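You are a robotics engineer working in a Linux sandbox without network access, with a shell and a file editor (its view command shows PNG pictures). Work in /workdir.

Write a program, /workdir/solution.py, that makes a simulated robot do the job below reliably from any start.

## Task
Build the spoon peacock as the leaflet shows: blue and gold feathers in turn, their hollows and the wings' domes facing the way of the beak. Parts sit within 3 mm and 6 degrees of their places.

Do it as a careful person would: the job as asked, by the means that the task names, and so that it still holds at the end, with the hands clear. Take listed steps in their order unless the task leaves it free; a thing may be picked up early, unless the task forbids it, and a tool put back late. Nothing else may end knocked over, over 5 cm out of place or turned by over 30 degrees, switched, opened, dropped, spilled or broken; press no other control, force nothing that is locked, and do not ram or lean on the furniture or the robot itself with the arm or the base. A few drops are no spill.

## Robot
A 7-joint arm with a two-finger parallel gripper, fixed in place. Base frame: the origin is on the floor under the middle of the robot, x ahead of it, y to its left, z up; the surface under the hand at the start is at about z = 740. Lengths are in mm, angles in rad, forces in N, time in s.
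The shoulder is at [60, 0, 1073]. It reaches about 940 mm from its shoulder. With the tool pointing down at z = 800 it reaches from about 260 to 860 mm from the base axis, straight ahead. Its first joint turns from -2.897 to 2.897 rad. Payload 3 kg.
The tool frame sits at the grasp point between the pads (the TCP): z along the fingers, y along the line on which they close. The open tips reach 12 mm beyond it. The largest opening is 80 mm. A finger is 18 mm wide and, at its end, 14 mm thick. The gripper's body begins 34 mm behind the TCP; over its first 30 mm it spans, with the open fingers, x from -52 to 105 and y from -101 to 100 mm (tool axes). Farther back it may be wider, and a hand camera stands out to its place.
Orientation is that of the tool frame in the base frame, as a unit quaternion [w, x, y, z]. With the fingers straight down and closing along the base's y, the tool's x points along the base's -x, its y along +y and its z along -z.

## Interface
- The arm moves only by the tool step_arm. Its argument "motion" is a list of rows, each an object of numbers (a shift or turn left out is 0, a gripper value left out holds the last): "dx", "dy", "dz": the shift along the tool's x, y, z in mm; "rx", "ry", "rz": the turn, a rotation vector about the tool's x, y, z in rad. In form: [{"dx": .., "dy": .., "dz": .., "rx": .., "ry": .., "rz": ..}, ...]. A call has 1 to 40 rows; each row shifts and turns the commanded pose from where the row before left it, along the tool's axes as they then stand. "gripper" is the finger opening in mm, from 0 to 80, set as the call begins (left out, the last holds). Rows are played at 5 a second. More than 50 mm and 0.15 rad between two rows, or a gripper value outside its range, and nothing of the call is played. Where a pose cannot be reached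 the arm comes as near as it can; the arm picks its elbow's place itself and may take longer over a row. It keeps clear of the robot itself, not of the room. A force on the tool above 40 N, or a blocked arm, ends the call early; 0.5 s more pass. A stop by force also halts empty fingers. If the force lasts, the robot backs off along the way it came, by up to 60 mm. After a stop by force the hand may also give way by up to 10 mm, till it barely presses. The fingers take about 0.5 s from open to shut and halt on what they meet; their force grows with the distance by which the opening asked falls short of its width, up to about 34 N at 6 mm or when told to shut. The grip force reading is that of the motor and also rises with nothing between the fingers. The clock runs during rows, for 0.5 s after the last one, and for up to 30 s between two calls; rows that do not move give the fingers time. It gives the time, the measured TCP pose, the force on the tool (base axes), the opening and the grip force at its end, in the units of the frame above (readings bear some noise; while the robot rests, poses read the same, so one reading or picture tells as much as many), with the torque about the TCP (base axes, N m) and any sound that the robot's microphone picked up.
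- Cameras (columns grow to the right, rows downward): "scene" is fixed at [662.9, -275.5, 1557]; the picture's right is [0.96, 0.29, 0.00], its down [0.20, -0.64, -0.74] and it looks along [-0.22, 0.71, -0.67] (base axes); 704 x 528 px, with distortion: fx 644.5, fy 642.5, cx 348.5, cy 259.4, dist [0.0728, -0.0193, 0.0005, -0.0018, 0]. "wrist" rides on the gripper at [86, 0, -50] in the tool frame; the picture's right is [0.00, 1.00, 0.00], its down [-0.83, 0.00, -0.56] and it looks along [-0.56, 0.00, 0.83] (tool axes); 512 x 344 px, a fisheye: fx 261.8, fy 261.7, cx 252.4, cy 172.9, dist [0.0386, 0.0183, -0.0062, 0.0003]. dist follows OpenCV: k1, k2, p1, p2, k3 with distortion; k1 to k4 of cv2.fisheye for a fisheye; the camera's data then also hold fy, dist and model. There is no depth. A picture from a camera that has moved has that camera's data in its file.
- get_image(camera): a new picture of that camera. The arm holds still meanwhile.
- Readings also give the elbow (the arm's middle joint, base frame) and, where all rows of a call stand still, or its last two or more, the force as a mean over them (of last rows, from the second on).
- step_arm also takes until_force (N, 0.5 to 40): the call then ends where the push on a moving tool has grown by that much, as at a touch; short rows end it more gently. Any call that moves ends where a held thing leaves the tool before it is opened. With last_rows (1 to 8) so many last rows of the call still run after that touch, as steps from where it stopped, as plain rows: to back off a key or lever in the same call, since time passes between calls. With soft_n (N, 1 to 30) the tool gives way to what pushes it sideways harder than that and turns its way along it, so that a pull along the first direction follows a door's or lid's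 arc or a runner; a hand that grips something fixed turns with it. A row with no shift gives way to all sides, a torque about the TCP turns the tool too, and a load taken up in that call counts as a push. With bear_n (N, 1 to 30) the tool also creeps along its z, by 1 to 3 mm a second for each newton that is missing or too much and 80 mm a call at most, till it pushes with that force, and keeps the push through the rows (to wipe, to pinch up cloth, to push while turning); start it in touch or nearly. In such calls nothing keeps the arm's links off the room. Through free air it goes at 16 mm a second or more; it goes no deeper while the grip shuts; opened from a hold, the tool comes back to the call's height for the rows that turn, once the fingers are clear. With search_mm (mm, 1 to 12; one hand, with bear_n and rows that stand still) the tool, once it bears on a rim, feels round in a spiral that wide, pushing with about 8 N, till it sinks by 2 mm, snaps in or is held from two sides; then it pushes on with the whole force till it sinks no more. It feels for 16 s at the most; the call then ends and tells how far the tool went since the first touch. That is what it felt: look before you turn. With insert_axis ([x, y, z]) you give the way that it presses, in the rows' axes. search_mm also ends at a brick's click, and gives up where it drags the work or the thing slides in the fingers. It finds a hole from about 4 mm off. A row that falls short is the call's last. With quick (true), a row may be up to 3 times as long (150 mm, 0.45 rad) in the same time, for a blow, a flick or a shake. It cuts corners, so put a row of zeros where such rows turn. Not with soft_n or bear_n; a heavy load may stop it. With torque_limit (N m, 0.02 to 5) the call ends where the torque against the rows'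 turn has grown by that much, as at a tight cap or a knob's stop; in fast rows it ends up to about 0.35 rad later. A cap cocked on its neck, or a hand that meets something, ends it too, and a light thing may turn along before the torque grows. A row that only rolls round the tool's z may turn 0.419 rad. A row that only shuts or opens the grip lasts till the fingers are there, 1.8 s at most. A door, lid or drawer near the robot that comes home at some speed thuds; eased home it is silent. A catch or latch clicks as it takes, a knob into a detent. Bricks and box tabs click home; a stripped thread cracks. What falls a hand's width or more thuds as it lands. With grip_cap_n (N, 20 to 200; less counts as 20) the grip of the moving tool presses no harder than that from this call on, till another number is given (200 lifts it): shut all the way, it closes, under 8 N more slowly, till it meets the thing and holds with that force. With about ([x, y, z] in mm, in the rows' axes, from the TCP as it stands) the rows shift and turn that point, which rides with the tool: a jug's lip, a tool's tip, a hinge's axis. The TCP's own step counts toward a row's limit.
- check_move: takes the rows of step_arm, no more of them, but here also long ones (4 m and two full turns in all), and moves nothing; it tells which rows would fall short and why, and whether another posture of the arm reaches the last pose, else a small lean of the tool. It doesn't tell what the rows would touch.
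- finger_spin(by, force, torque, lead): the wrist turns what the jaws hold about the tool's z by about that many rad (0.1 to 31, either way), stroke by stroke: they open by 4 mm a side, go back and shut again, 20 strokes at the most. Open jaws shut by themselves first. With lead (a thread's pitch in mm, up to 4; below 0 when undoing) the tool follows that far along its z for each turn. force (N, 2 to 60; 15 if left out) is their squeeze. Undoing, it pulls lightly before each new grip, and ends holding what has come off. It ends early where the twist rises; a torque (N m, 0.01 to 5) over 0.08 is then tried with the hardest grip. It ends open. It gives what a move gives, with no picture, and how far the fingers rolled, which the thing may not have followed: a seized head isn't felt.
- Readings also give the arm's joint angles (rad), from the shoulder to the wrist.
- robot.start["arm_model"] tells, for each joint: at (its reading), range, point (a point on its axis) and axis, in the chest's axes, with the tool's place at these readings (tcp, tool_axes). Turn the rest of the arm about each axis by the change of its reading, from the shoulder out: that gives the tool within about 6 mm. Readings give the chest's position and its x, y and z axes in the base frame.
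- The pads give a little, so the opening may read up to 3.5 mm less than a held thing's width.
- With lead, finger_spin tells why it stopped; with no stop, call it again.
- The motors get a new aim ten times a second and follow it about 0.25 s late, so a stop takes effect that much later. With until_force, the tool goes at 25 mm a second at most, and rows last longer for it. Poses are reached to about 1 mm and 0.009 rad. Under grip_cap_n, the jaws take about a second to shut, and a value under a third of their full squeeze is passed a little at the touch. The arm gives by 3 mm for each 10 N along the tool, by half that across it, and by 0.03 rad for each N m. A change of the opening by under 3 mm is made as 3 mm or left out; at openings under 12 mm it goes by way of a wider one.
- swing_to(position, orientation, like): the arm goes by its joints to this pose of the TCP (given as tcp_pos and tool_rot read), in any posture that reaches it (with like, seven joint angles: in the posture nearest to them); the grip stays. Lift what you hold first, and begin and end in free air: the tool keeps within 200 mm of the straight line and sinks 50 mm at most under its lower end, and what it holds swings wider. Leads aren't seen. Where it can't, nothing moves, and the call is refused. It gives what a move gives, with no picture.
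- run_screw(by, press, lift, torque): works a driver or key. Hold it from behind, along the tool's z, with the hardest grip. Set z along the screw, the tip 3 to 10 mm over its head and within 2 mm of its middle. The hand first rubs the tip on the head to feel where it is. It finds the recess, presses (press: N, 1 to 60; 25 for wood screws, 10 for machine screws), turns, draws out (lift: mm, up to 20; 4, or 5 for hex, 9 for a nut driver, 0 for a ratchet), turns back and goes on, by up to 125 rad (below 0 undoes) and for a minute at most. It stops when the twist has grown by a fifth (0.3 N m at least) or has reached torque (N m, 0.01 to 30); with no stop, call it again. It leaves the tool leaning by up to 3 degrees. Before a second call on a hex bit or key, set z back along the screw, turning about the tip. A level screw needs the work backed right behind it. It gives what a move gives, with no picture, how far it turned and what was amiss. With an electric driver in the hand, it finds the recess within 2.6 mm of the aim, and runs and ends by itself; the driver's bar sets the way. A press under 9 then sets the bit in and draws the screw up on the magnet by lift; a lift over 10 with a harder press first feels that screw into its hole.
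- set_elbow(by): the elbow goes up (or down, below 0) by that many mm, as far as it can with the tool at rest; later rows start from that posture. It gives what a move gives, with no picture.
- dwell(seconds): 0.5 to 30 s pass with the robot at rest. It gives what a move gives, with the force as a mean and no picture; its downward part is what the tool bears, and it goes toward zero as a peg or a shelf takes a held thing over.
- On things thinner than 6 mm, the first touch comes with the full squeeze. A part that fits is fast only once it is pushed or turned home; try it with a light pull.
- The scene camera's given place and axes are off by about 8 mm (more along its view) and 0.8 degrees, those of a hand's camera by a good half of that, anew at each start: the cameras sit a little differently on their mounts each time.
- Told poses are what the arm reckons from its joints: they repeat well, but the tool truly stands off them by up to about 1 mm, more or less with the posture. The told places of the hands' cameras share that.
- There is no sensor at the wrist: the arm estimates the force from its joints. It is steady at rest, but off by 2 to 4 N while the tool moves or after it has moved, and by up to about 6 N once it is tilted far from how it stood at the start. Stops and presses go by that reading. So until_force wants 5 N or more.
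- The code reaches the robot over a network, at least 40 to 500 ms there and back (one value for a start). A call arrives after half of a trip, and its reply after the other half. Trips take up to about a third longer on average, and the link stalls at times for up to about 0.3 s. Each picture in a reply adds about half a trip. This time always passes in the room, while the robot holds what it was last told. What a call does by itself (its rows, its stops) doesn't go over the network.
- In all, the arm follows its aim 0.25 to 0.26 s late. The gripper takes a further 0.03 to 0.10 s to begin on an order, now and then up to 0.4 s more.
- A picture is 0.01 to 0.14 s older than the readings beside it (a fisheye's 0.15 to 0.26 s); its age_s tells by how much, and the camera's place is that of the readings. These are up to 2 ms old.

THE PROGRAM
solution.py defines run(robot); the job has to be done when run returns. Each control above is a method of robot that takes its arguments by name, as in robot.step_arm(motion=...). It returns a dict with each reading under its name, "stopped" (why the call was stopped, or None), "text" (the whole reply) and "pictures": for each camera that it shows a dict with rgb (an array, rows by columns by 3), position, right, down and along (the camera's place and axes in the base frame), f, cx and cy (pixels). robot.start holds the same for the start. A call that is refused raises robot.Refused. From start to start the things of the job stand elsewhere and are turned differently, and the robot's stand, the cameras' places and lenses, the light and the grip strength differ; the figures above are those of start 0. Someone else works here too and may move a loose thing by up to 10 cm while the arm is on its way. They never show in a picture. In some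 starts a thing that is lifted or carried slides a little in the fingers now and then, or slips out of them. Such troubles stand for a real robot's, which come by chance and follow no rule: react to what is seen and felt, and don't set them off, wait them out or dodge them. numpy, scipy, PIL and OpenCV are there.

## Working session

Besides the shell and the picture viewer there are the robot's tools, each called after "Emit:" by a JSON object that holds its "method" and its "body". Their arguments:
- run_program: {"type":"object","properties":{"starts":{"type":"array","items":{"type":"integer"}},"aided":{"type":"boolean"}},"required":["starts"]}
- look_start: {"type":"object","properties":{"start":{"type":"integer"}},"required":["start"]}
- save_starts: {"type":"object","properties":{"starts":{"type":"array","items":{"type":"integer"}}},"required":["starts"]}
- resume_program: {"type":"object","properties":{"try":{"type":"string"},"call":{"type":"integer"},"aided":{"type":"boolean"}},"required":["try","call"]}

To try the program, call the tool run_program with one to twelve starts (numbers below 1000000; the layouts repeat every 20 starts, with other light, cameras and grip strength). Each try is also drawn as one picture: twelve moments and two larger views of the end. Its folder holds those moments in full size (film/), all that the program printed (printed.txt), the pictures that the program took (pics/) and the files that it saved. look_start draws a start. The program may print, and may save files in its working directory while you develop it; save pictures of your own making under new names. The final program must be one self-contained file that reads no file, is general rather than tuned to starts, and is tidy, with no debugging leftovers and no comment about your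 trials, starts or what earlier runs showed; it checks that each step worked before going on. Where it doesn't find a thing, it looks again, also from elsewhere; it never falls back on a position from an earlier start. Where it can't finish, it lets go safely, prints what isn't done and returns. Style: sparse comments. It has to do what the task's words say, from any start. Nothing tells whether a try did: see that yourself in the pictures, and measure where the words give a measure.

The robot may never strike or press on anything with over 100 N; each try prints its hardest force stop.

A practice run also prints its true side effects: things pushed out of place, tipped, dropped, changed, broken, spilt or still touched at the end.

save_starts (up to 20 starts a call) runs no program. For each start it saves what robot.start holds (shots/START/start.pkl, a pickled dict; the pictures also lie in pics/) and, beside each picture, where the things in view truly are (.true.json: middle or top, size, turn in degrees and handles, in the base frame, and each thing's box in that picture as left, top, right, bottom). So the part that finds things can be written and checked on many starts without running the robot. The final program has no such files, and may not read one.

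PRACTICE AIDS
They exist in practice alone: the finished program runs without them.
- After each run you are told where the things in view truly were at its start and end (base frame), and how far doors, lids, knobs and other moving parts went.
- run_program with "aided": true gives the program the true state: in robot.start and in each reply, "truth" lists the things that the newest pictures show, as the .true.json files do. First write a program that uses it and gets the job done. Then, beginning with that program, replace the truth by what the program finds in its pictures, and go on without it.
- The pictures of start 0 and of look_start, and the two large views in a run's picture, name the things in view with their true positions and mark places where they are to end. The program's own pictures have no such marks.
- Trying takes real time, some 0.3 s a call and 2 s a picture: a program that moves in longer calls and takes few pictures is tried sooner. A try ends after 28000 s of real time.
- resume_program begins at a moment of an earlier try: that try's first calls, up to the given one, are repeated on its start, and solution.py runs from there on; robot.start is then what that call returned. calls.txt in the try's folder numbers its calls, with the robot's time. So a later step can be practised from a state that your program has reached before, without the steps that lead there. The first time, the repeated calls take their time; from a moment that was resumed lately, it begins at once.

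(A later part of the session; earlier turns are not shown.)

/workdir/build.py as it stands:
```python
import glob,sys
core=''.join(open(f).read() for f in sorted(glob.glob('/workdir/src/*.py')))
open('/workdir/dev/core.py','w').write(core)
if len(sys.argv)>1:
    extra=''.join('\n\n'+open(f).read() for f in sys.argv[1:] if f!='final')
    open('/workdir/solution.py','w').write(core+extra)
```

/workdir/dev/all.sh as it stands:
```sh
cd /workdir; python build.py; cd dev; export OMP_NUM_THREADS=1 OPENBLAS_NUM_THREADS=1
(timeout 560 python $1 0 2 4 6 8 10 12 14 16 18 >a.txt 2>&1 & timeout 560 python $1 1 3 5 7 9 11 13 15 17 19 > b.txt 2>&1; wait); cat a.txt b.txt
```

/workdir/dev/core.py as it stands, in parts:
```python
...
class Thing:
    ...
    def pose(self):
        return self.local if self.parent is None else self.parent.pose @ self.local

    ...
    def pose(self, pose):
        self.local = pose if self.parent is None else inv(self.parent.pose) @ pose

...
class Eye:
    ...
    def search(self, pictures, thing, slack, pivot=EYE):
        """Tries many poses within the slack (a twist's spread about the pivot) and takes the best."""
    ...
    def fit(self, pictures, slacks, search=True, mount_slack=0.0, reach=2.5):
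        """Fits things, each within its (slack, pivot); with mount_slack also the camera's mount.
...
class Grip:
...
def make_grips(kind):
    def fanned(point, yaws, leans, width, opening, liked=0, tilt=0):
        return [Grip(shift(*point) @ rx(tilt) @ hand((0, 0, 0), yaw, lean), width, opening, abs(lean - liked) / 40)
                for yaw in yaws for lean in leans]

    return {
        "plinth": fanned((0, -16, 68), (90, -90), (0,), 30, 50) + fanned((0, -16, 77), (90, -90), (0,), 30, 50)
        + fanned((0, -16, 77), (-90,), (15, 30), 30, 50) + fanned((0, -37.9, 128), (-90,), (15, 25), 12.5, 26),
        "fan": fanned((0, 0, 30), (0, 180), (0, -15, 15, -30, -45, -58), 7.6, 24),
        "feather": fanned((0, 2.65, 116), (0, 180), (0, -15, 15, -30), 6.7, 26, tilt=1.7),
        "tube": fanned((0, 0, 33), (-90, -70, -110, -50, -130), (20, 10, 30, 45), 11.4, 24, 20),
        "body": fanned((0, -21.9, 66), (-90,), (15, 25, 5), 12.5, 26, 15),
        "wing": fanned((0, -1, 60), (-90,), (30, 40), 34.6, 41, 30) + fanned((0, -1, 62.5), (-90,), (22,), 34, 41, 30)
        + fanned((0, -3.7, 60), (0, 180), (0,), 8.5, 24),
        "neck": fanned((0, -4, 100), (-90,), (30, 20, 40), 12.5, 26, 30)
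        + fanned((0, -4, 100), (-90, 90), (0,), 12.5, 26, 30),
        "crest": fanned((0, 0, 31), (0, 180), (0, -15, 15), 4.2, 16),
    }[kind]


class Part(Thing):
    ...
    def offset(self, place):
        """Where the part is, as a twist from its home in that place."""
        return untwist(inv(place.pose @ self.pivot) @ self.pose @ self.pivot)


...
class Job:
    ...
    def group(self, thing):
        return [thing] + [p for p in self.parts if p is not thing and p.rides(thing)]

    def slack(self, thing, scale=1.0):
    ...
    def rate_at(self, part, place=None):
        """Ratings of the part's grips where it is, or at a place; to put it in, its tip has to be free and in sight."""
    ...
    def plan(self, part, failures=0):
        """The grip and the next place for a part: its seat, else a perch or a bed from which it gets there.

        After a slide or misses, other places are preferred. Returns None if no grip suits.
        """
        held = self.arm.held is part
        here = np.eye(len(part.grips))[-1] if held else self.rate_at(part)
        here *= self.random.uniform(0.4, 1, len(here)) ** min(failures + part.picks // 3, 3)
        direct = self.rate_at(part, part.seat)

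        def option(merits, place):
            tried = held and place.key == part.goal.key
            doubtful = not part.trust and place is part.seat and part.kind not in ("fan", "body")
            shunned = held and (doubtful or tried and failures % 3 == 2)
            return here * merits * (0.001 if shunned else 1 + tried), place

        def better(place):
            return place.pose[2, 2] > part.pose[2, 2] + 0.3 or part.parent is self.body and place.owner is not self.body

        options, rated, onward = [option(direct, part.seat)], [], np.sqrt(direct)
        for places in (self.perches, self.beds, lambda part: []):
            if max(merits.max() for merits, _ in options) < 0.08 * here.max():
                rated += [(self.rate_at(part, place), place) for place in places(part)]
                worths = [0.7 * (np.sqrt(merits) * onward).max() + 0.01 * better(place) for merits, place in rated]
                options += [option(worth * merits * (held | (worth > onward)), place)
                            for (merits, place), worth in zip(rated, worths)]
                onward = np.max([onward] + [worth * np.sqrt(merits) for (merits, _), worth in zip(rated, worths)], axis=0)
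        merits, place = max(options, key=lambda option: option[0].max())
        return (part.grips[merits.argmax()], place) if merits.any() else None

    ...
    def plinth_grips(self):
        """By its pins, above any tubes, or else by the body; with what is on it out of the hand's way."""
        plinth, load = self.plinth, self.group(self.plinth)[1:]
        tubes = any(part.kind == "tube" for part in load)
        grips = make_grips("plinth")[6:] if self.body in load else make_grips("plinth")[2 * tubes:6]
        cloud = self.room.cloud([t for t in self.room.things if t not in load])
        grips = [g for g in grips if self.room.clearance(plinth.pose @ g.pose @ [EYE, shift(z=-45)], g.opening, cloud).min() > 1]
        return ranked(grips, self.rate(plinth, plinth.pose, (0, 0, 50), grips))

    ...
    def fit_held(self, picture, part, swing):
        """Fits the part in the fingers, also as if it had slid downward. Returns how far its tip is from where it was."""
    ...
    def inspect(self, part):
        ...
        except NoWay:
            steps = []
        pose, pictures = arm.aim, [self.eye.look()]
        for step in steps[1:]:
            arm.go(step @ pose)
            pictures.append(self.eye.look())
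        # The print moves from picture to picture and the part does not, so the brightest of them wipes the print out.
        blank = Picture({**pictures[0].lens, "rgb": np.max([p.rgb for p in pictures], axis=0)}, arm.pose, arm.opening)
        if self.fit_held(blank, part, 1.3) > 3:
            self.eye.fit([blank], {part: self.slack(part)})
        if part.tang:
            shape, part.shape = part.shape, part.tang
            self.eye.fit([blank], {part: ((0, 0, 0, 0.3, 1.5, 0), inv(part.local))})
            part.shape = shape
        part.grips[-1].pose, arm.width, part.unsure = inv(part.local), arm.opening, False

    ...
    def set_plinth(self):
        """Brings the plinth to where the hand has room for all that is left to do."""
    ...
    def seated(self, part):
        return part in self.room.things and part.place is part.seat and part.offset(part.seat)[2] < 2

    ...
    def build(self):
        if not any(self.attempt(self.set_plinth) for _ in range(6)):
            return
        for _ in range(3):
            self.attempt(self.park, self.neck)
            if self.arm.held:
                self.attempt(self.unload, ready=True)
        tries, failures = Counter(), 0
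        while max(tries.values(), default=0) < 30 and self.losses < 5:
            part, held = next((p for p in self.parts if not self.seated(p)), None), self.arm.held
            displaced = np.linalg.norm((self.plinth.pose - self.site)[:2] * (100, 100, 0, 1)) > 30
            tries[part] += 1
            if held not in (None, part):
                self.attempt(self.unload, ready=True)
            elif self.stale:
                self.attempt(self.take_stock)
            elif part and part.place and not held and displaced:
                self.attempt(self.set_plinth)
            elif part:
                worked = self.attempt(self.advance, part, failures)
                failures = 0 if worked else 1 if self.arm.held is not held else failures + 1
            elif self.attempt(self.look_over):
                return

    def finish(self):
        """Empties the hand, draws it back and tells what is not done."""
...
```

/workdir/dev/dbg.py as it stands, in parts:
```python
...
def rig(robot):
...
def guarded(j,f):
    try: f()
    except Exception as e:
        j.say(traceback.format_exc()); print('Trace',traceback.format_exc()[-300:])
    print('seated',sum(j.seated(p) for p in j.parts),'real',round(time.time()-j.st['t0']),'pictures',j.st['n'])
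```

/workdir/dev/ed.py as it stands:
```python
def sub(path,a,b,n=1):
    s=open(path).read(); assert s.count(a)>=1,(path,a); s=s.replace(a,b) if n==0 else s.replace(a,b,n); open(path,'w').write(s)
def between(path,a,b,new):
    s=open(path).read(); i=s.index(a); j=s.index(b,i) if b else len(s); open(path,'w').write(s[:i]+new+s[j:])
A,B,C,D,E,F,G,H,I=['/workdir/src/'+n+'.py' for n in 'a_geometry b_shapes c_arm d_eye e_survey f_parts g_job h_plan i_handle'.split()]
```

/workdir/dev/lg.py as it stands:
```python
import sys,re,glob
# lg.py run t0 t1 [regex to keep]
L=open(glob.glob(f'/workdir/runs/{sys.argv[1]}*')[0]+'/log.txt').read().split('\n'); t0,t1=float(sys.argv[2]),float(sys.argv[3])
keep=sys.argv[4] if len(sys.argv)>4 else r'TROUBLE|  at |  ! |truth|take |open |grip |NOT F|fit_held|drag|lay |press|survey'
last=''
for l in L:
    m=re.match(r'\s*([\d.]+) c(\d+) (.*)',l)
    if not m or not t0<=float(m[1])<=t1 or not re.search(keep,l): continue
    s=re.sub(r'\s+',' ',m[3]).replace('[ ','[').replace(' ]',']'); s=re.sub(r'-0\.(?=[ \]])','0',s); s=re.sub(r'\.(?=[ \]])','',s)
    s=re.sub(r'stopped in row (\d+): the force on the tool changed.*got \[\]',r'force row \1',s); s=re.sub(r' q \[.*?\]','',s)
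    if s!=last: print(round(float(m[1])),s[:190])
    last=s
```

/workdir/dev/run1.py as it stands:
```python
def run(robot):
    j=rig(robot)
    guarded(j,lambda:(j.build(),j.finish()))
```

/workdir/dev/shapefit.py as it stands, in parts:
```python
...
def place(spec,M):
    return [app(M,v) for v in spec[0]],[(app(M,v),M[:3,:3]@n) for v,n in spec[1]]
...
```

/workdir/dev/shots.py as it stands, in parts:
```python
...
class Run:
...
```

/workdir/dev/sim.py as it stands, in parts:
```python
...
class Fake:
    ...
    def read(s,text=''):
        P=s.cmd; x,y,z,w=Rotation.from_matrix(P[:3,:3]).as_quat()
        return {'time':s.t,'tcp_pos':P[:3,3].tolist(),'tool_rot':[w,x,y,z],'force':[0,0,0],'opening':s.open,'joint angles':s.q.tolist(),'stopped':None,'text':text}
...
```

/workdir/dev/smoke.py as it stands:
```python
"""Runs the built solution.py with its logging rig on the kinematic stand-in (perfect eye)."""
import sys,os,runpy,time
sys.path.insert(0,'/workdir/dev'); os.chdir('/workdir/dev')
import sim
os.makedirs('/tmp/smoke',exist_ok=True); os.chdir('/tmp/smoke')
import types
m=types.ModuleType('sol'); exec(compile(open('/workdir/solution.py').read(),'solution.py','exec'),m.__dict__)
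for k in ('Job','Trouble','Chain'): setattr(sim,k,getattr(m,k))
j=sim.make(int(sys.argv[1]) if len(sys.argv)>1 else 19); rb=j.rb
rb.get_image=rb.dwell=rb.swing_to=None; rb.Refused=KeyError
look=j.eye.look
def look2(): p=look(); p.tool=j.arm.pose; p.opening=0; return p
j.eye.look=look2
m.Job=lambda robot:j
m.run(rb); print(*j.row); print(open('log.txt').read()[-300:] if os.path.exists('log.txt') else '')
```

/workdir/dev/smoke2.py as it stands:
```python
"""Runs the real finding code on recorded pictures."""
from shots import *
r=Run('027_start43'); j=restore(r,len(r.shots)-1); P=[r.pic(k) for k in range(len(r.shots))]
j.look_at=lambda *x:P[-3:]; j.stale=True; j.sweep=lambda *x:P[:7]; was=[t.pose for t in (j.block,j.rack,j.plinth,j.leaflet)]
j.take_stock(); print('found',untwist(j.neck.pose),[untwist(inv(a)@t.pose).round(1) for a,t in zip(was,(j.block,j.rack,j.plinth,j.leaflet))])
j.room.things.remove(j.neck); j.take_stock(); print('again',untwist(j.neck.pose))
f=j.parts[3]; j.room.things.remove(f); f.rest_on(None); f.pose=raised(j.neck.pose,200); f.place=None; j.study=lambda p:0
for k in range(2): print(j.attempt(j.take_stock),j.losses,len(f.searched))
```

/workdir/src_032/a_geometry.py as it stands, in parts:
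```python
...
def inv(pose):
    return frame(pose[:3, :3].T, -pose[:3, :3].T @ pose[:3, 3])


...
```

Emit:
{"method": "run_program", "body": {"starts": [214,217,306,308], "aided": true}}

```text
start 214: the program ran to its end; ended at 335 s after 159 calls; force stops 0; side effects: none; picture: runs/035_start214/film.png
truly, at the start (base frame, mm): peacock plinth middle [407.0, 440.0, 780.0], turned 133.0 degrees; tail fan middle [730.0, 368.0, 803.0], turned -39.0 degrees; blue feather middle [231.0, 716.0, 812.0], turned -36.0 degrees; gold feather middle [205.0, 637.0, 812.0], turned -36.0 degrees; blue feather middle [272.0, 687.0, 812.0], turned -36.0 degrees; gold feather middle [245.0, 608.0, 812.0], turned -36.0 degrees; blue feather middle [312.0, 658.0, 812.0], turned -36.0 degrees; gold feather middle [285.0, 578.0, 812.0], turned -36.0 degrees; blue feather middle [353.0, 628.0, 812.0], turned -36.0 degrees; leg tube middle [670.0, 333.0, 777.0], turned -39.0 degrees; leg tube middle [709.0, 302.0, 777.0], turned -39.0 degrees; peacock body middle [632.0, 422.0, 795.0], turned -39.0 degrees; wing middle [546.0, 330.0, 785.0], turned -39.0 degrees; wing middle [589.0, 296.0, 785.0], turned -39.0 degrees; peacock neck middle [614.0, 134.0, 747.0], turned 110.0 degrees; crest middle [630.0, 268.0, 769.0], turned -39.0 degrees
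truly, at the end (base frame, mm): peacock plinth middle [407.0, 440.0, 780.0], turned 133.0 degrees; tail fan middle [730.0, 368.0, 803.0], turned -39.0 degrees; blue feather middle [231.0, 716.0, 812.0], turned -36.0 degrees; gold feather middle [205.0, 637.0, 812.0], turned -36.0 degrees; blue feather middle [272.0, 687.0, 812.0], turned -36.0 degrees; gold feather middle [245.0, 608.0, 812.0], turned -36.0 degrees; blue feather middle [312.0, 658.0, 812.0], turned -36.0 degrees; gold feather middle [285.0, 578.0, 812.0], turned -36.0 degrees; blue feather middle [353.0, 628.0, 812.0], turned -36.0 degrees; leg tube middle [670.0, 333.0, 777.0], turned -39.0 degrees; leg tube middle [709.0, 302.0, 777.0], turned -39.0 degrees; peacock body middle [632.0, 422.0, 795.0], turned -39.0 degrees; wing middle [546.0, 330.0, 785.0], turned -39.0 degrees; wing middle [589.0, 296.0, 785.0], turned -39.0 degrees; peacock neck middle [614.0, 134.0, 747.0], turned 110.0 degrees; crest middle [630.0, 268.0, 769.0], turned -39.0 degrees
post_y True from 133 to -32 [368. 440.] truth (-32.0, [368.0, 440.0]) open [10.0, 10.0, 10.0, 10.0, 10.0, 10.0, 10.0] Fz [-7.2, -6.8, -7.0]
post_y True from -32 to 133 [408. 440.] truth (133.0, [408.0, 441.0]) open [10.0, 10.0, 10.0, 10.0, 10.0, 10.0, 10.0] Fz [-7.4, -7.5, -8.9]
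post_x True from 133 to -32 [368. 440.] truth (-32.0, [368.0, 440.0]) open [10.0, 10.0, 10.0, 10.0, 10.0, 10.0, 10.0] Fz [-8.5, -8.5, -6.6]
post_x True from -32 to 133 [408. 440.] truth (133.0, [407.0, 439.0]) open [10.0, 10.0, 10.0, 10.0, 10.0, 10.0, 10.0] Fz [-8.1, -7.0, -6.5]
pins True from 132 to -32 [368. 440.] truth (-32.0, [368.0, 440.0]) open [30.0, 30.0, 30.0, 30.0, 30.0, 30.0, 30.0] Fz [-7.8, -7.7, -7.4]
pins True from -32 to 133 [408. 440.] truth (133.0, [407.0, 440.0]) open [30.0, 30.0, 30.0, 30.0, 30.0, 30.0, 30.0] Fz [-8.3, -9.0, -8.9]
seated 0 real 248 pictures 42

start 217: the program ran to its end; ended at 284 s after 165 calls; force stops 0; side effects: none; picture: runs/035_start217/film.png
truly, at the start (base frame, mm): peacock plinth middle [578.0, 380.0, 780.0], turned 128.0 degrees; tail fan middle [789.0, 152.0, 803.0], turned -53.0 degrees; blue feather middle [330.0, 596.0, 812.0], turned -54.0 degrees; gold feather middle [280.0, 528.0, 812.0], turned -54.0 degrees; blue feather middle [359.0, 556.0, 812.0], turned -54.0 degrees; gold feather middle [310.0, 488.0, 812.0], turned -54.0 degrees; blue feather middle [389.0, 515.0, 812.0], turned -54.0 degrees; gold feather middle [339.0, 448.0, 812.0], turned -54.0 degrees; blue feather middle [419.0, 475.0, 812.0], turned -54.0 degrees; leg tube middle [722.0, 132.0, 777.0], turned -53.0 degrees; leg tube middle [753.0, 93.0, 777.0], turned -53.0 degrees; peacock body middle [706.0, 227.0, 795.0], turned -53.0 degrees; wing middle [601.0, 159.0, 785.0], turned -53.0 degrees; wing middle [634.0, 115.0, 785.0], turned -53.0 degrees; peacock neck middle [785.0, 331.0, 747.0], turned -70.0 degrees; crest middle [668.0, 78.0, 769.0], turned -53.0 degrees
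truly, at the end (base frame, mm): peacock plinth middle [578.0, 380.0, 780.0], turned 128.0 degrees; tail fan middle [789.0, 152.0, 803.0], turned -53.0 degrees; blue feather middle [330.0, 596.0, 812.0], turned -54.0 degrees; gold feather middle [280.0, 528.0, 812.0], turned -54.0 degrees; blue feather middle [359.0, 556.0, 812.0], turned -54.0 degrees; gold feather middle [310.0, 488.0, 812.0], turned -54.0 degrees; blue feather middle [389.0, 515.0, 812.0], turned -54.0 degrees; gold feather middle [339.0, 448.0, 812.0], turned -54.0 degrees; blue feather middle [419.0, 475.0, 812.0], turned -54.0 degrees; leg tube middle [722.0, 132.0, 777.0], turned -53.0 degrees; leg tube middle [753.0, 93.0, 777.0], turned -53.0 degrees; peacock body middle [706.0, 227.0, 795.0], turned -53.0 degrees; wing middle [601.0, 159.0, 785.0], turned -53.0 degrees; wing middle [634.0, 115.0, 785.0], turned -53.0 degrees; peacock neck middle [785.0, 331.0, 747.0], turned -70.0 degrees; parts block middle [706.0, 145.0, 765.0], turned -53.0 degrees
post_y True from 128 to -49 [577. 380.] truth (-49.0, [578.0, 380.0]) open [10.1, 10.1, 10.1, 10.1, 10.1, 10.1, 10.1, 10.1] Fz [-8.4, -7.9, -9.5]
post_y True from -49 to 128 [577. 380.] truth (128.0, [577.0, 380.0]) open [10.1, 10.1, 10.1, 10.1, 10.1, 10.1, 10.1, 10.1] Fz [-10.0, -8.9, -9.0]
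post_x True from 128 to -49 [577. 380.] truth (-48.0, [578.0, 380.0]) open [10.1, 10.1, 10.1, 10.1, 10.1, 10.1, 10.1, 10.1] Fz [-9.5, -6.5, -7.8]
post_x True from -49 to 128 [577. 380.] truth (128.0, [578.0, 378.0]) open [10.1, 10.1, 10.1, 10.1, 10.1, 10.1, 10.1, 10.1] Fz [-8.1, -9.2, -10.2]
pins True from 128 to -49 [577. 380.] truth (-49.0, [578.0, 380.0]) open [30.1, 30.1, 30.1, 30.1, 30.1, 30.1, 30.1, 30.1] Fz [-9.0, -9.0, -10.8]
pins True from -49 to 128 [577. 380.] truth (128.0, [578.0, 380.0]) open [30.1, 30.1, 30.1, 30.1, 30.1, 30.1, 30.1, 30.1] Fz [-9.7, -9.7, -10.4]
seated 0 real 219 pictures 42

start 306: the program ran to its end; ended at 285 s after 166 calls; force stops 0; side effects: none; picture: runs/035_start306/film.png
truly, at the start (base frame, mm): peacock plinth middle [507.0, 480.0, 780.0], turned 86.0 degrees; tail fan middle [728.0, 308.0, 803.0], turned -22.0 degrees; blue feather middle [195.0, 538.0, 812.0], turned -39.0 degrees; gold feather middle [164.0, 460.0, 812.0], turned -39.0 degrees; blue feather middle [234.0, 506.0, 812.0], turned -39.0 degrees; gold feather middle [203.0, 428.0, 812.0], turned -39.0 degrees; blue feather middle [273.0, 475.0, 812.0], turned -39.0 degrees; gold feather middle [242.0, 397.0, 812.0], turned -39.0 degrees; blue feather middle [312.0, 443.0, 812.0], turned -39.0 degrees; leg tube middle [680.0, 257.0, 777.0], turned -22.0 degrees; leg tube middle [727.0, 239.0, 777.0], turned -22.0 degrees; peacock body middle [618.0, 330.0, 795.0], turned -22.0 degrees; wing middle [562.0, 218.0, 785.0], turned -22.0 degrees; wing middle [614.0, 197.0, 785.0], turned -22.0 degrees; peacock neck middle [388.0, 144.0, 747.0], turned 47.0 degrees; crest middle [662.0, 183.0, 769.0], turned -22.0 degrees
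truly, at the end (base frame, mm): peacock plinth middle [507.0, 480.0, 780.0], turned 86.0 degrees; tail fan middle [728.0, 308.0, 803.0], turned -22.0 degrees; blue feather middle [195.0, 538.0, 812.0], turned -39.0 degrees; gold feather middle [164.0, 460.0, 812.0], turned -39.0 degrees; blue feather middle [234.0, 506.0, 812.0], turned -39.0 degrees; gold feather middle [203.0, 428.0, 812.0], turned -39.0 degrees; blue feather middle [273.0, 475.0, 812.0], turned -39.0 degrees; gold feather middle [242.0, 397.0, 812.0], turned -39.0 degrees; blue feather middle [312.0, 443.0, 812.0], turned -39.0 degrees; leg tube middle [680.0, 257.0, 777.0], turned -22.0 degrees; leg tube middle [727.0, 239.0, 777.0], turned -22.0 degrees; peacock body middle [618.0, 330.0, 795.0], turned -22.0 degrees; peacock neck middle [388.0, 144.0, 747.0], turned 47.0 degrees; leaflet middle [709.0, 570.0, 873.0], turned -46.0 degrees; parts block middle [660.0, 260.0, 765.0], turned -22.0 degrees; feather block middle [225.0, 455.0, 750.0], turned -39.0 degrees
post_y True from 86 to -55 [507. 479.] truth (-54.0, [507.0, 479.0]) open [9.9, 9.9, 9.9, 9.9, 9.9, 9.9, 9.9] Fz [-10.6, -8.7, -9.2]
post_y True from -54 to 86 [507. 479.] truth (86.0, [506.0, 480.0]) open [9.9, 9.9, 9.9, 9.9, 9.9, 9.9, 9.9] Fz [-9.9, -9.0, -7.7]
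post_x True from 86 to -55 [507. 479.] truth (-54.0, [507.0, 479.0]) open [9.9, 9.9, 9.9, 9.9, 9.9, 9.9, 9.9] Fz [-8.1, -10.3, -8.7]
post_x True from -54 to 86 [507. 479.] truth (86.0, [506.0, 479.0]) open [9.9, 9.9, 9.9, 9.9, 9.9, 9.9, 9.9] Fz [-8.3, -8.9, -8.4]
pins True from 86 to -55 [507. 479.] truth (-55.0, [507.0, 480.0]) open [30.1, 30.1, 30.1, 30.1, 30.1, 30.1, 30.1] Fz [-8.2, -9.0, -10.0]
pins True from -55 to 86 [507. 479.] truth (86.0, [507.0, 480.0]) open [30.1, 30.1, 30.1, 30.1, 30.1, 30.1, 30.1] Fz [-10.0, -10.5, -10.8]
seated 0 real 225 pictures 45

start 308: the program ran to its end; ended at 286 s after 151 calls; force stops 0; side effects: none; picture: runs/035_start308/film.png
truly, at the start (base frame, mm): peacock plinth middle [598.0, 406.0, 780.0], turned -108.0 degrees; tail fan middle [810.0, 235.0, 803.0], turned -53.0 degrees; blue feather middle [397.0, 607.0, 812.0], turned -73.0 degrees; gold feather middle [327.0, 560.0, 812.0], turned -73.0 degrees; blue feather middle [411.0, 559.0, 812.0], turned -73.0 degrees; gold feather middle [342.0, 512.0, 812.0], turned -73.0 degrees; blue feather middle [426.0, 512.0, 812.0], turned -73.0 degrees; gold feather middle [357.0, 464.0, 812.0], turned -73.0 degrees; blue feather middle [440.0, 464.0, 812.0], turned -73.0 degrees; leg tube middle [743.0, 215.0, 777.0], turned -53.0 degrees; leg tube middle [773.0, 176.0, 777.0], turned -53.0 degrees; peacock body middle [728.0, 310.0, 795.0], turned -53.0 degrees; wing middle [622.0, 243.0, 785.0], turned -53.0 degrees; wing middle [655.0, 199.0, 785.0], turned -53.0 degrees; peacock neck middle [533.0, 100.0, 747.0], turned -72.0 degrees; crest middle [689.0, 162.0, 769.0], turned -53.0 degrees
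truly, at the end (base frame, mm): peacock plinth middle [598.0, 406.0, 780.0], turned -108.0 degrees; tail fan middle [810.0, 235.0, 803.0], turned -53.0 degrees; blue feather middle [397.0, 607.0, 812.0], turned -73.0 degrees; gold feather middle [327.0, 560.0, 812.0], turned -73.0 degrees; blue feather middle [411.0, 559.0, 812.0], turned -73.0 degrees; gold feather middle [342.0, 512.0, 812.0], turned -73.0 degrees; blue feather middle [426.0, 512.0, 812.0], turned -73.0 degrees; gold feather middle [357.0, 464.0, 812.0], turned -73.0 degrees; blue feather middle [440.0, 464.0, 812.0], turned -73.0 degrees; leg tube middle [743.0, 215.0, 777.0], turned -53.0 degrees; leg tube middle [773.0, 176.0, 777.0], turned -53.0 degrees; peacock body middle [728.0, 310.0, 795.0], turned -53.0 degrees; wing middle [622.0, 243.0, 785.0], turned -53.0 degrees; wing middle [655.0, 199.0, 785.0], turned -53.0 degrees; peacock neck middle [533.0, 100.0, 747.0], turned -72.0 degrees; crest middle [689.0, 162.0, 769.0], turned -53.0 degrees
post_y True from -108 to -47 [598. 425.] truth (-47.0, [598.0, 426.0]) open [9.9, 9.9, 9.9, 9.9, 9.9] Fz [-8.4, -7.9, -7.9]
post_y True from -47 to -82 [598. 414.] truth (-82.0, [599.0, 415.0]) open [9.9, 9.9, 9.9, 9.9] Fz [-8.5, -8.2, -7.2]
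post_x True from -82 to -47 [598. 425.] truth (-47.0, [599.0, 427.0]) open [9.9, 9.9, 9.9, 9.9] Fz [-7.2, -5.3, -5.9]
post_x True from -47 to -108 [598. 405.] truth (-109.0, [599.0, 406.0]) open [9.9, 9.9, 9.9, 9.9, 9.9] Fz [-7.2, -4.0, -3.8]
pins True from -109 to -47 [598. 425.] truth (-47.0, [598.0, 426.0]) open [30.1, 30.1, 30.1, 30.1, 30.1] Fz [-8.9, -6.8, -6.8]
pins True from -47 to -108 [598. 405.] truth (-108.0, [598.0, 406.0]) open [30.1, 30.1, 30.1, 30.1, 30.1] Fz [-7.8, -6.8, -7.7]
seated 0 real 228 pictures 44
```

```bash
cd /workdir; cd dev; python - <<'E'
from shots import *
import glob,re
for d in sorted(glob.glob('/workdir/runs/034_start*')):
    n=d.split('/')[-1]; L=open(d+'/log.txt').read()
    r=Run(n); out=[]
    for m in re.finditer(r'c(\d+) take plinth.*\n.*fit \[(\d+)\].*\n.*fit \[\d+, (\d+)\].*\n.*\n.* open ([\d.]+)',L):
        s=r.shots[int(m[3])]; out.append((round(s['tool'][2,3]-740-30),m[4]))
    print(n,out,L.count("'move_plinth', 'study'"))
E
cd ..; for r in 212 304 305 311; do echo == $r; for T in $(grep "TROUBLE" runs/034_start$r/log.txt | awk '{print $1}' | sed 's/c.*//'); do python dev/lg.py 034_start$r $(python -c "print($T-28)") $(python -c "print($T+14)") | grep -v "^[0-9]* take\|force row"| tail -9 | cut -c1-170; echo; done; done
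```

```text
034_start212 [(68, '29.9')] 0
034_start214 [(77, '29.8'), (68, '30.0')] 1
034_start217 [(77, '29.7'), (77, '29.7'), (76, '29.7')] 3
034_start218 [(68, '30.1')] 0
034_start304 [(67, '30.0')] 0
034_start305 [(67, '30.0')] 0
034_start306 [(77, '29.8')] 1
034_start307 [(77, '29.8')] 0
034_start308 [(77, '29.8'), (76, '29.8'), (77, '29.8')] 2
034_start309 [] 0
034_start310 [(67, '30.0')] 0
034_start311 [(76, '29.7'), (126, '12.3')] 0
== 212
671  at [-0.1 -0.2 53.1 -0.1 0 -0.2] F [-0.7 -1.8 0]
681  at [0.6 -2 53.1 -0.1 0.1 0.4] F [-1.1 -3.6 -0.4]
687  at [0 2.7 52.5 0.1 -0.3 -0.1] F [-2 -3.1 1.4]
694  at [-0.6 -0.5 53.3 -0.2 0 -0.2] F [-1.4 -2.6 1.6]
696 TROUBLE Trouble the tube did not go in ['advance', 'insert'] [453.1 -63.3 879.8]
707  fit_held 1.23
707  truth [87.3 280.8 155.2] off [0.1 -0.9 0] tilt 9 vs 4.4 open 11.2 vs grip [0.1 0.5 0.9 0 -0.3 0]
707  grip 20 to plinth [12 -16 28 0 0 0]

== 304
260  [0 0.1 -0.2 -1.3 0 -0.7] truth [0 41.4 170] off [0.1 0.2 -0.3] tilt 0 vs 0.8
260  grip 0 to fan [20 0 27.5 0 36 0]
276  open 6.2 err [0.1 0 -0.2 0 -0.1 0] F [-4.2 1.1 0.4]
285  fit_held 19.56
285 TROUBLE Trouble the gold feather seems to have slid in the fingers ['advance', 'insert'] [542.1 524.9 969.1]
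295  fit_held 1.13
295  truth [21.8 147.3 275.4] off [0.6 0.6 0.5] tilt 16 vs 15.5 open 6.4 vs grip [-0.5 0.1 0.6 0.4 0.1 -0.1]
295  grip 8 to block [80 -70 4 0 0 0]

330  [0.5 0.1 0.2 -3.4 0.2 0.5] truth [343.6 -254.2 71.9] off [-0.2 -0.2 0.6] tilt 3 vs 3.4
330  grip 0 to fan [20 0 27.5 0 36 0]
345  open 6.2 err [0.1 0 0.4 0 0.1 0] F [-2.8 -1.2 -0.2]
354  fit_held 7.73
354 TROUBLE Trouble the gold feather seems to have slid in the fingers ['advance', 'insert'] [542.4 524.8 968.1]
364  fit_held 1.43
364  truth [75.6 106 215.5] off [0.8 -0.4 1] tilt 16 vs 16.1 open 6.2 vs grip [-0.2 0.1 0.9 0.3 -0.3 -0.1]
364  grip 8 to block [80 -70 4 0 0 0]

364  fit_held 1.43
364  truth [75.6 106 215.5] off [0.8 -0.4 1] tilt 16 vs 16.1 open 6.2 vs grip [-0.2 0.1 0.9 0.3 -0.3 -0.1]
364  grip 8 to block [80 -70 4 0 0 0]
385  at [0.7 0.7 15.2 0 -0.1 -0.1] F [-3.5 -3.8 0.4]
388 TROUBLE Trouble the gold feather did not go in ['advance', 'insert'] [594.2 155.1 901.4]
397  fit_held 0.18
397  truth [18.6 146.1 276.6] off [0.2 -0.3 0.7] tilt 16 vs 16.2 open 6.2 vs grip [0.2 0.1 0.3 0.3 -0.4 -0.3]
397  grip 8 to fan [20 0 27.5 0 36 0]

== 305
526  [0.1 0 0 -0.3 3.5 0.7] truth [84.6 41.1 125.9] off [0.1 0.4 0.4] tilt 57 vs 57.3
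526  grip 0 to fan [-27.5 0 20 0 -54 0]
542  open 6.1 err [-0.1 0 -0.1 0 -0.3 0] F [0.9 -1.2 -0.6]
549 TROUBLE Trouble the blue feather seems to have slid in the fingers ['advance', 'insert'] [679.3 4.5 923.8]
561  fit_held 10.83
561  truth [-33.9 149.3 217.9] off [0.9 -0.1 0.6] tilt 3 vs 3.1 open 5.3 vs grip [-0.6 0.2 10.4 -1.6 -0.1 -0.8]
561  grip 8 to block [80 -70 4 0 0 0]
561  ! stopped in row 5: the held thing left the tool; the commanded pose is now the measured one ['heard: thud'] F [0.7, 0.1, 0.8] open 0.0

542  open 6.1 err [-0.1 0 -0.1 0 -0.3 0] F [0.9 -1.2 -0.6]
549 TROUBLE Trouble the blue feather seems to have slid in the fingers ['advance', 'insert'] [679.3 4.5 923.8]
561  fit_held 10.83
561  truth [-33.9 149.3 217.9] off [0.9 -0.1 0.6] tilt 3 vs 3.1 open 5.3 vs grip [-0.6 0.2 10.4 -1.6 -0.1 -0.8]
561  grip 8 to block [80 -70 4 0 0 0]
561  ! stopped in row 5: the held thing left the tool; the commanded pose is now the measured one ['heard: thud'] F [0.7, 0.1, 0.8] open 0.0
565 TROUBLE Slipped the blue feather slipped out of the fingers ['advance', 'insert', 'travel2', 'travel', 'play'] [699.1 -235.9 1001.9]

688  fit_held 3.81
688  truth [-172.6 122.4 266.9] off [-0.7 0.5 -1.4] tilt 21 vs 24.7 open 4.2 vs grip [1.3 0.3 1.7 0.3 3 -0.2]
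688  grip 16 to block [80 -70 4 0 0 180]
697  fit_held 0.24
706  at [-0.7 -0.1 17.7 -0.3 0.1 0.1] F [-1.3 0.8 1.7]
709 TROUBLE Trouble the blue feather did not go in ['advance', 'insert'] [452.6 -518.1 863.4]
719  fit_held 2.43
719  truth [79.4 202.9 246.9] off [-0.6 0.7 -0.4] tilt 8 vs 6.6 open 4.2 vs grip [2.4 0.2 2.7 -0.4 1.6 0.3]
719  grip 16 to block [80 -70 4 0 0 180]

1067  open 34.6 err [0 0 0.4 0 0 0] F [1.3 -0.2 1.9]
1078  fit_held 0.82
1087  at [-0.2 -0.7 16.4 1.3 -0.3 -0.7] F [2 -0.7 8]
1090 TROUBLE Trouble the wing did not go in ['advance', 'insert'] [610.5 -49.3 922.1]
1101  fit_held 1.61
1101  truth [-50.9 172.6 251.7] off [-0.1 -0.4 -0.3] tilt 14 vs 15.8 open 34.6 vs grip [0 0.5 -0.3 0.8 1.3 -0.8]
1101  grip 5 to body [-16.3 12.1 50.5 0 -45 0]

1298  open 11.8 err [0.3 0 -0.1 0 0.2 0] F [0.2 -0.1 0.4]
1317  fit_held 5.47
1317 TROUBLE Trouble the neck seems to have slid in the fingers ['advance', 'insert'] [544 -116.1 1000]
1327  fit_held 5.65
1327  truth [-47.7 168.9 264.4] off [0.5 0 -0.1] tilt 2 vs 2.0 open 11.8 vs grip [0.6 0.6 2.3 0.3 -2.4 0.2]
1327  grip 5 to block [80 -70 4 0 0 0]

== 311
728  fit_held 6.51
728  truth [-69.9 221.3 256.6] off [-3.4 -1.1 0.9] tilt 11 vs 12.3 open 5.3 vs grip [-0.8 0.4 8 -1.6 1.3 -0.9]
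728  grip 23 to rack [0 -40 4 0 0 180]
734  fit_held 2.65
746  at [0.7 -1.1 17.9 0 -0.3 0.1] F [0.1 0.4 3.1]
748 TROUBLE Trouble the neck did not go in ['advance', 'insert'] [297.6 508.8 894]
758  fit_held 3.79
758  truth [-67.5 217 264.6] off [-3.2 -0.8 0.7] tilt 13 vs 15.4 open 5.3 vs grip [-0.5 0.1 10.1 -2 4.4 -0.8]
758  grip 23 to rack [0 -40 4 0 0 180]

758  fit_held 3.79
758  truth [-67.5 217 264.6] off [-3.2 -0.8 0.7] tilt 13 vs 15.4 open 5.3 vs grip [-0.5 0.1 10.1 -2 4.4 -0.8]
758  grip 23 to rack [0 -40 4 0 0 180]
776  at [-0.3 -1.5 16 0.2 0 -0.2] F [0.5 1.4 2.7]
778 TROUBLE Trouble the neck did not go in ['advance', 'insert'] [297.9 507.6 893.1]
778  ! stopped in row 18: the held thing left the tool; the commanded pose is now the measured one ['heard: thud'] F [-1.0, -1.8, 0.0] open 0.0
783 TROUBLE Slipped the neck slipped out of the fingers ['advance', 'inspect', 'reach', 'travel2', 'travel', 'play'] [378.6 445.1 1110.5]
783  ! None ['heard: thud, thud'] F [-1.4, -0.8, 0.3] open 0.0

758  fit_held 3.79
758  truth [-67.5 217 264.6] off [-3.2 -0.8 0.7] tilt 13 vs 15.4 open 5.3 vs grip [-0.5 0.1 10.1 -2 4.4 -0.8]
758  grip 23 to rack [0 -40 4 0 0 180]
776  at [-0.3 -1.5 16 0.2 0 -0.2] F [0.5 1.4 2.7]
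778 TROUBLE Trouble the neck did not go in ['advance', 'insert'] [297.9 507.6 893.1]
778  ! stopped in row 18: the held thing left the tool; the commanded pose is now the measured one ['heard: thud'] F [-1.0, -1.8, 0.0] open 0.0
783 TROUBLE Slipped the neck slipped out of the fingers ['advance', 'inspect', 'reach', 'travel2', 'travel', 'play'] [378.6 445.1 1110.5]
783  ! None ['heard: thud, thud'] F [-1.4, -0.8, 0.3] open 0.0
```

```bash
cd /workdir && python - <<'E'
import re,glob,collections,numpy as np
D=collections.defaultdict(list)
for f in glob.glob('runs/03[0124]_start*/log.txt'):
    L=open(f).read().split('\n'); goal=None
    for i,l in enumerate(L):
        m=re.search(r'grip \d+ to (\w+)',l)
        if m: goal=m[1]
        m=re.search(r'c\d+ study (.*?)\s*$',l)
        if m and goal in('plinth','fan','body','neck') and m[1]!='plinth' and i+2<len(L):
            v=re.search(r'c\d+\s+\[([^\]]*)\]',L[i+2]); s=re.search(r'study ([\d.]+)',L[i+1])
            if v and s and float(s[1])>0.3: D[m[1].split()[-1]].append((float(v[1].split()[2]),float(s[1])))
for k,v in D.items():
    z,s=np.array(v).T; print(k,len(z),'z',np.percentile(z,[0,5,50,95,100]).round(1),'over 2:',(z>=2).sum(),'score',np.percentile(s,[0,5,50]).round(2))
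E
grep -c " press " runs/03[0124]_start*/log.txt | grep -v ":0"
```

```text
fan 47 z [0.5 0.6 0.8 1.  1.2] over 2: 0 score [0.58 0.62 0.66]
feather 329 z [-0.9 -0.4  0.2  0.8  1.6] over 2: 0 score [0.52 0.59 0.63]
tube 93 z [-0.1  0.1  0.7  1.3  1.6] over 2: 0 score [0.48 0.52 0.58]
body 46 z [0.6 0.7 1.  1.2 1.3] over 2: 0 score [0.46 0.47 0.52]
wing 88 z [0.3 0.4 1.  1.5 1.9] over 2: 0 score [0.43 0.5  0.56]
neck 43 z [-2.7 -1.  -0.2  0.5  0.8] over 2: 0 score [0.37 0.38 0.42]
crest 44 z [-0.4  0.   0.6  1.5  2.6] over 2: 1 score [0.5  0.52 0.57]
runs/031_start115/log.txt:1
```

```bash
cd /workdir && PYTHONPATH=dev python - <<'E'
from ed import *
sub(F,'''        "plinth": fanned((0, -16, 68), (90, -90), (0,), 30, 50) + fanned((0, -16, 77), (90, -90), (0,), 30, 50)
        + fanned((0, -16, 77), (-90,), (15, 30), 30, 50) + fanned((0, -37.9, 128), (-90,), (15, 25), 12.5, 26),
''','''        "post": fanned((0, 38, 57), (0, 180, 90, -90), (0,), 10, 26),
        "pins": fanned((0, -16, 68), (90, -90), (0,), 30, 50) + fanned((0, -16, 68), (-90,), (15, 30), 30, 50),
        "pin tips": fanned((0, -16, 77), (90, -90), (0,), 30, 50) + fanned((0, -16, 77), (-90,), (15, 30), 30, 50),
        "socket": fanned((0, -37.9, 128), (-90,), (15, 25), 12.5, 26),
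''')
sub(F,'''        "wing": fanned((0, -1, 60), (-90,), (30, 40), 34.6, 41, 30) + fanned((0, -1, 62.5), (-90,), (22,), 34, 41, 30)
        + fanned((0, -3.7, 60), (0, 180), (0,), 8.5, 24),
''','''        "wing": fanned((0, -1, 60), (-90,), (30, 40), 34.6, 41, 30) + fanned((0, -1, 62.5), (-90,), (22, 15), 34, 41, 30)
        + fanned((0, -1, 62.5), (90,), (-22,), 34, 41, 30) + fanned((0, -3.7, 60), (0, 180), (0,), 8.5, 24, tilt=-2.2),
''')
sub(H,'''        """By its pins, above any tubes, or else by the body; with what is on it out of the hand's way."""
        plinth, load = self.plinth, self.group(self.plinth)[1:]
        tubes = any(part.kind == "tube" for part in load)
        grips = make_grips("plinth")[6:] if self.body in load else make_grips("plinth")[2 * tubes:6]
''','''        """By the firmest holds that the parts on it leave free."""
        plinth, load = self.plinth, self.group(self.plinth)[1:]
        holds = ["post", "pins"]
        for part in load:
            holds = {"fan": ["pins"], "tube": ["pin tips"], "body": ["socket"]}.get(part.kind, holds)
        grips = [grip for hold in holds for grip in make_grips(hold)]
''')
sub(H,'''            shunned = held and (doubtful or tried and failures % 3 == 2)
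''','''            shunned = held and (doubtful or tried and failures % 3 == 2 or failures > 4 and place.depth)
''')
sub(H,'''After a slide or misses, other places are preferred.''','''After a slide or misses, other places are preferred, and at last a bed.''')
sub(I,'''part.place is part.seat and part.offset(part.seat)[2] < 2''','''part.place is part.seat and (inv(part.seat.local) @ part.rest)[2, 3] < 2''')
sub(I,'''for _ in range(6)):
            return''','''for _ in range(10)):
            return''')
sub(I,'''        if self.fit_held(blank, part, 1.3) > 3:
            self.eye.fit([blank], {part: self.slack(part)})
''','''        moved = self.fit_held(blank, part, 1.3)
        if moved > 3:
            self.eye.fit([blank], {part: self.slack(part)})
        elif moved < 2:
            part.trust = max(part.trust, 0.05)
''')
E
grep -n 'make_grips("plinth")' -r src dev/*.py | head; python build.py; sed -n 144,167p src/b_shapes.py; grep -n "def rides" -A5 src/b_shapes.py; cat dev/simdrop.py | head -70
```

```text
dev/core.py:1636:        grips = make_grips("plinth")[6:] if self.body in load else make_grips("plinth")[2 * tubes:6]
class Thing:
    """A shape whose pose is kept relative to what carries it."""

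    def __init__(self, name, shape, parent=None, local=EYE):
        self.name, self.shape, self.parent, self.local = name, shape, parent, local

    @property
    def pose(self):
        return self.local if self.parent is None else self.parent.pose @ self.local

    @pose.setter
    def pose(self, pose):
        self.local = pose if self.parent is None else inv(self.parent.pose) @ pose

    def rest_on(self, parent):
        pose, self.parent = self.pose, parent
        self.pose = pose

    def stack(self):
        """This thing and those that bear it, from the lowest up."""
        return (self.parent.stack() if isinstance(self.parent, Thing) else []) + [self]

    def rides(self, other):
        return any(other in (thing, thing.parent) for thing in self.stack())
166:    def rides(self, other):
167-        return any(other in (thing, thing.parent) for thing in self.stack())
from sim import *
import io,contextlib,os
def trial(n,kind,seed):
    rnd=np.random.default_rng(seed); j=make(n); w=world(n)
    if n not in cache:
        with contextlib.redirect_stdout(io.StringIO()): j.attempt(j.set_plinth); j.attempt(j.park,j.neck); j.take_stock()
        cache[n]=(j.plinth.pose,j.neck.pose)
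    j=make(n); j.survey(); j.plinth.pose,j.neck.pose=cache[n]; j.neck.lie(j.room); j.room.things.append(j.neck); j.stale=False; j.eye.doubt=0; j.order_feathers()
    part=rnd.choice([p for p in j.parts if p.kind==kind])
    for p in j.parts[:j.parts.index(part)]: p.stand(p.seat)
    a,b=part.pose[:2,3],part.seat.pose[:2,3]; j.room.things.remove(part); cloud=cKDTree(j.room.cloud()); part.rest_on(None)
    while True:
        spot=a+(b-a)*rnd.uniform()+rnd.normal(size=2)*55
        pose=shift(*spot,760)@rz(rnd.uniform(0,360))@RESTS[kind][int(os.environ.get('REST',rnd.integers(len(RESTS[kind]))))]@shift(*-part.shape.middle)
        pose=j.room.settled(part.shape,pose,36); pts=apply(pose,part.shape.skin)
        if cloud.query(pts+(0,0,8))[0].min()>5 and j.room.outside(spot)<40 and (apply(inv(j.leaflet.pose),pts)[:,1].max()<0): break
    part.pose=pose; j.row.clear(); failures=0
    with contextlib.redirect_stdout(io.StringIO()):
        for k in range(STEPS):
            if j.seated(part): break
            held=j.arm.held; worked=j.attempt(j.advance,part,failures); failures=0 if worked else 1 if j.arm.held is not held else failures+1
    row=[x for k,x in enumerate(j.row) if not k or x!=j.row[k-1]]
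    return j,part,pose,row
cache={}; STEPS=12
if __name__=='__main__':
  for n in map(int,sys.argv[3:]):
    for kind in sys.argv[1].split(','):
        seed=n*100+int(sys.argv[2]); j,part,pose,row=trial(n,kind,seed+len(kind))
        c=apply(pose,part.shape.middle)
        print(n,kind[:2],round(pose[2,1]),round(part.seat.local[0,3]),'ok ' if j.seated(part) else 'BAD',apply(inv(j.plinth.pose),c).round().astype(int),*row[:9],flush=True)
```

```bash
cd /workdir && PYTHONPATH=dev python - <<'E'
from ed import *
sub(H,''' or failures > 4 and place.depth)''',''')''')
sub(H,'''After a slide or misses, other places are preferred, and at last a bed.''','''After a slide or misses, other places are preferred.''')
sub(I,'''            if held not in (None, part):
''','''            if held and (held is not part or failures > 5):
''')
E
python build.py dev/dbg.py dev/run1.py && python build.py && python dev/smoke.py 2>&1 | head -3; (time bash dev/all.sh sim.py) 2>&1 | cut -c1-200
```

```text
The peacock is built.
seated 15 real 19 pictures 171
pl fa0 fe0 fe0 fe0 fe0 fe0 fe0 fe0 tu1 tu4 bo2 wi0 wi2 ne6>r ne1 cr0
0 seated 15 r569 mv45 t796 c334 p176 cpu25 gap 7.7 tube | pl fa0 fe0 fe0 fe0 fe0 fe0 fe0 fe0 tu1 tu1 bo0 wi0 wi2 ne5>T ne6>r ne0 cr0
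2 seated 15 r588 mv20 t811 c336 p176 cpu29 gap 2.3 neck | pl ne6>T fa0 fe0 fe0 fe0 fe1 fe0 fe0 fe0 tu4 tu4 bo2 wi2 wi3 ne6>r ne1 cr3
4 seated 15 r689 mv0 t760 c320 p171 cpu19 gap 11.3 tube | pl fa0 fe0 fe0 fe0 fe0 fe0 fe0 fe0 tu4 tu4 bo0 wi2 wi2 ne6>r ne1 cr0
6 seated 15 r698 mv0 t753 c325 p171 cpu18 gap 11.2 tube | pl fa0 fe0 fe0 fe0 fe0 fe0 fe0 fe2 tu0 tu8 bo0 wi0 wi0 ne6>r ne1 cr0
8 seated 15 r734 mv20 t753 c322 p171 cpu37 gap 11.3 tube | pl fa0 fe0 fe0 fe0 fe0 fe0 fe1 fe0 tu4 tu4 bo0 wi0 wi0 ne6>r ne1 cr0
10 seated 15 r550 mv57 t805 c324 p171 cpu45 gap 11.3 tube | pl fa0 fe0 fe0 fe0 fe0 fe0 fe0 fe0 tu6 tu8 bo2 wi1 wi4 SHORT ne6>r ne1 cr4
12 seated 15 r479 mv85 t817 c343 p176 cpu42 gap 5.5 neck | pl ne11>T fa0 fe0 fe0 fe0 fe0 fe1 fe0 fe0 tu0 tu0 bo2 wi2 wi0 ne6>r ne3 cr0
14 seated 15 r573 mv40 t826 c344 p176 cpu34 gap 2.6 blue feather | pl fa0 fe0 fe0 fe0 fe0 fe0 fe0 fe0 tu1 tu4 bo2 wi0 wi0 ne8>T ne6>r ne3 cr0
16 seated 15 r683 mv60 t875 c357 p185 cpu32 gap 3.6 blue feather | pl fa3 fe0 fe0 fe0 fe1 fe0 fe0>b fe3 fe0 tu4 tu4 bo0 wi0 wi2 ne7>T ne6>b ne0 cr0
18 seated 15 r599 mv102 t768 c322 p171 cpu28 gap 11.4 tube | pl fa0 fe0 fe0 fe0 fe0 fe0 fe0 fe0 tu4 tu4 bo2 wi3 wi2 ne6>r ne1 cr0
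1 seated 15 r579 mv0 t811 c338 p176 cpu23 gap 10.9 neck | pl fa0 fe4 fe4 fe0 fe0 fe0 fe0 fe0 tu4 tu4 bo0 wi0 wi0 ne10>T ne6>r ne0 cr0
3 seated 15 r628 mv0 t810 c338 p176 cpu24 gap 6.8 neck | pl ne7>T fa0 fe0 fe0 fe0 fe2 fe0 fe0 fe0 tu1 tu4 bo2 wi0 wi2 ne6>r ne1 cr0
5 seated 15 r598 mv0 t823 c339 p176 cpu26 gap 8.0 tube | pl fa0 fe0 fe4 fe0 fe0 fe0 fe4 fe0 tu1 tu1 bo2 wi0 wi0 ne9>T ne6>r ne1 cr0
7 seated 15 r667 mv40 t785 c322 p171 cpu42 gap 6.6 body | pl fa4 fe0 fe0 fe0 fe0 fe0 fe0 fe0 tu1 tu8 bo0 wi0 wi0 ne6>r ne1 cr0
9 seated 15 r634 mv0 t767 c310 p169 cpu43 gap 8.0 tube | fa0 fe2 fe2 fe5 fe0 fe0 fe2 fe4 tu0 tu1 bo0 wi0 wi0 ne6>r ne0 cr0
11 seated 15 r596 mv0 t758 c320 p171 cpu21 gap 8.0 tube | pl fa0 fe0 fe0 fe0 fe0 fe0 fe0 fe0 tu1 tu1 bo2 wi0 wi0 ne6>r ne1 cr0
13 seated 15 r550 mv45 t844 c339 p176 cpu30 gap 8.0 tube | pl fa0 fe0 fe0 fe0 fe0 fe0 fe1 fe0 tu1 tu1 bo2 wi0 wi4 ne8>T ne6>b ne4 cr0
15 seated 15 r583 mv28 t863 c354 p181 cpu34 gap 3.3 neck | pl ne5>T fa1 fe0 fe0 fe0 fe0 fe0 fe0 fe0 tu0 tu1 bo0 wi0 wi0 ne11>T ne6>r ne1 cr0
17 seated 15 r692 mv0 t845 c354 p181 cpu32 gap 11.2 neck | pl ne9>T fa0 fe0 fe0 fe0 fe0 fe0 fe0 fe0 tu4 tu4 bo0 wi2 wi0 ne8>T ne6>r ne1 cr0
19 seated 15 r646 mv28 t757 c320 p171 cpu23 gap 8.1 tube | pl fa0 fe0 fe0 fe0 fe0 fe0 fe0 fe0 tu1 tu4 bo2 wi0 wi2 ne6>r ne1 cr0

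real	5m20.777s
user	10m23.811s
sys	0m0.831s
```

```bash
cd /workdir && cat > dev/run4.py <<'E'
def run(robot):
    j=rig(robot); rate_at=j.rate_at
    def rate2(part,place=None):
        m=rate_at(part,place)
        if part.kind=='wing' and place is None and part.place is part.home and j.seated(j.body) and st['force']: m[:5]=0
        return m
    st={'force':False}; set_plinth=j.set_plinth
    def sp():
        if j.site is None: st['force']=any(np.hypot(*(j.plinth.pose[:2,3]-p))<12 for p in ((421,546),(507,480),(598,406),(578,380)))
        return set_plinth()
    j.set_plinth=sp; j.rate_at=rate2
    guarded(j,lambda:(j.build(),j.finish()))
E
python build.py dev/dbg.py dev/run1.py && cd dev && python smoke2.py 2>&1 | tail -2; cd .. && python build.py dev/dbg.py dev/run4.py && python dev/smoke.py 2>&1 | head -3
```

```text
the gold feather was not found
False 2 11
The peacock is built.
seated 15 real 23 pictures 171
pl fa0 fe0 fe0 fe0 fe0 fe0 fe0 fe0 tu1 tu4 bo2 wi0 wi2 ne6>r ne1 cr0
```

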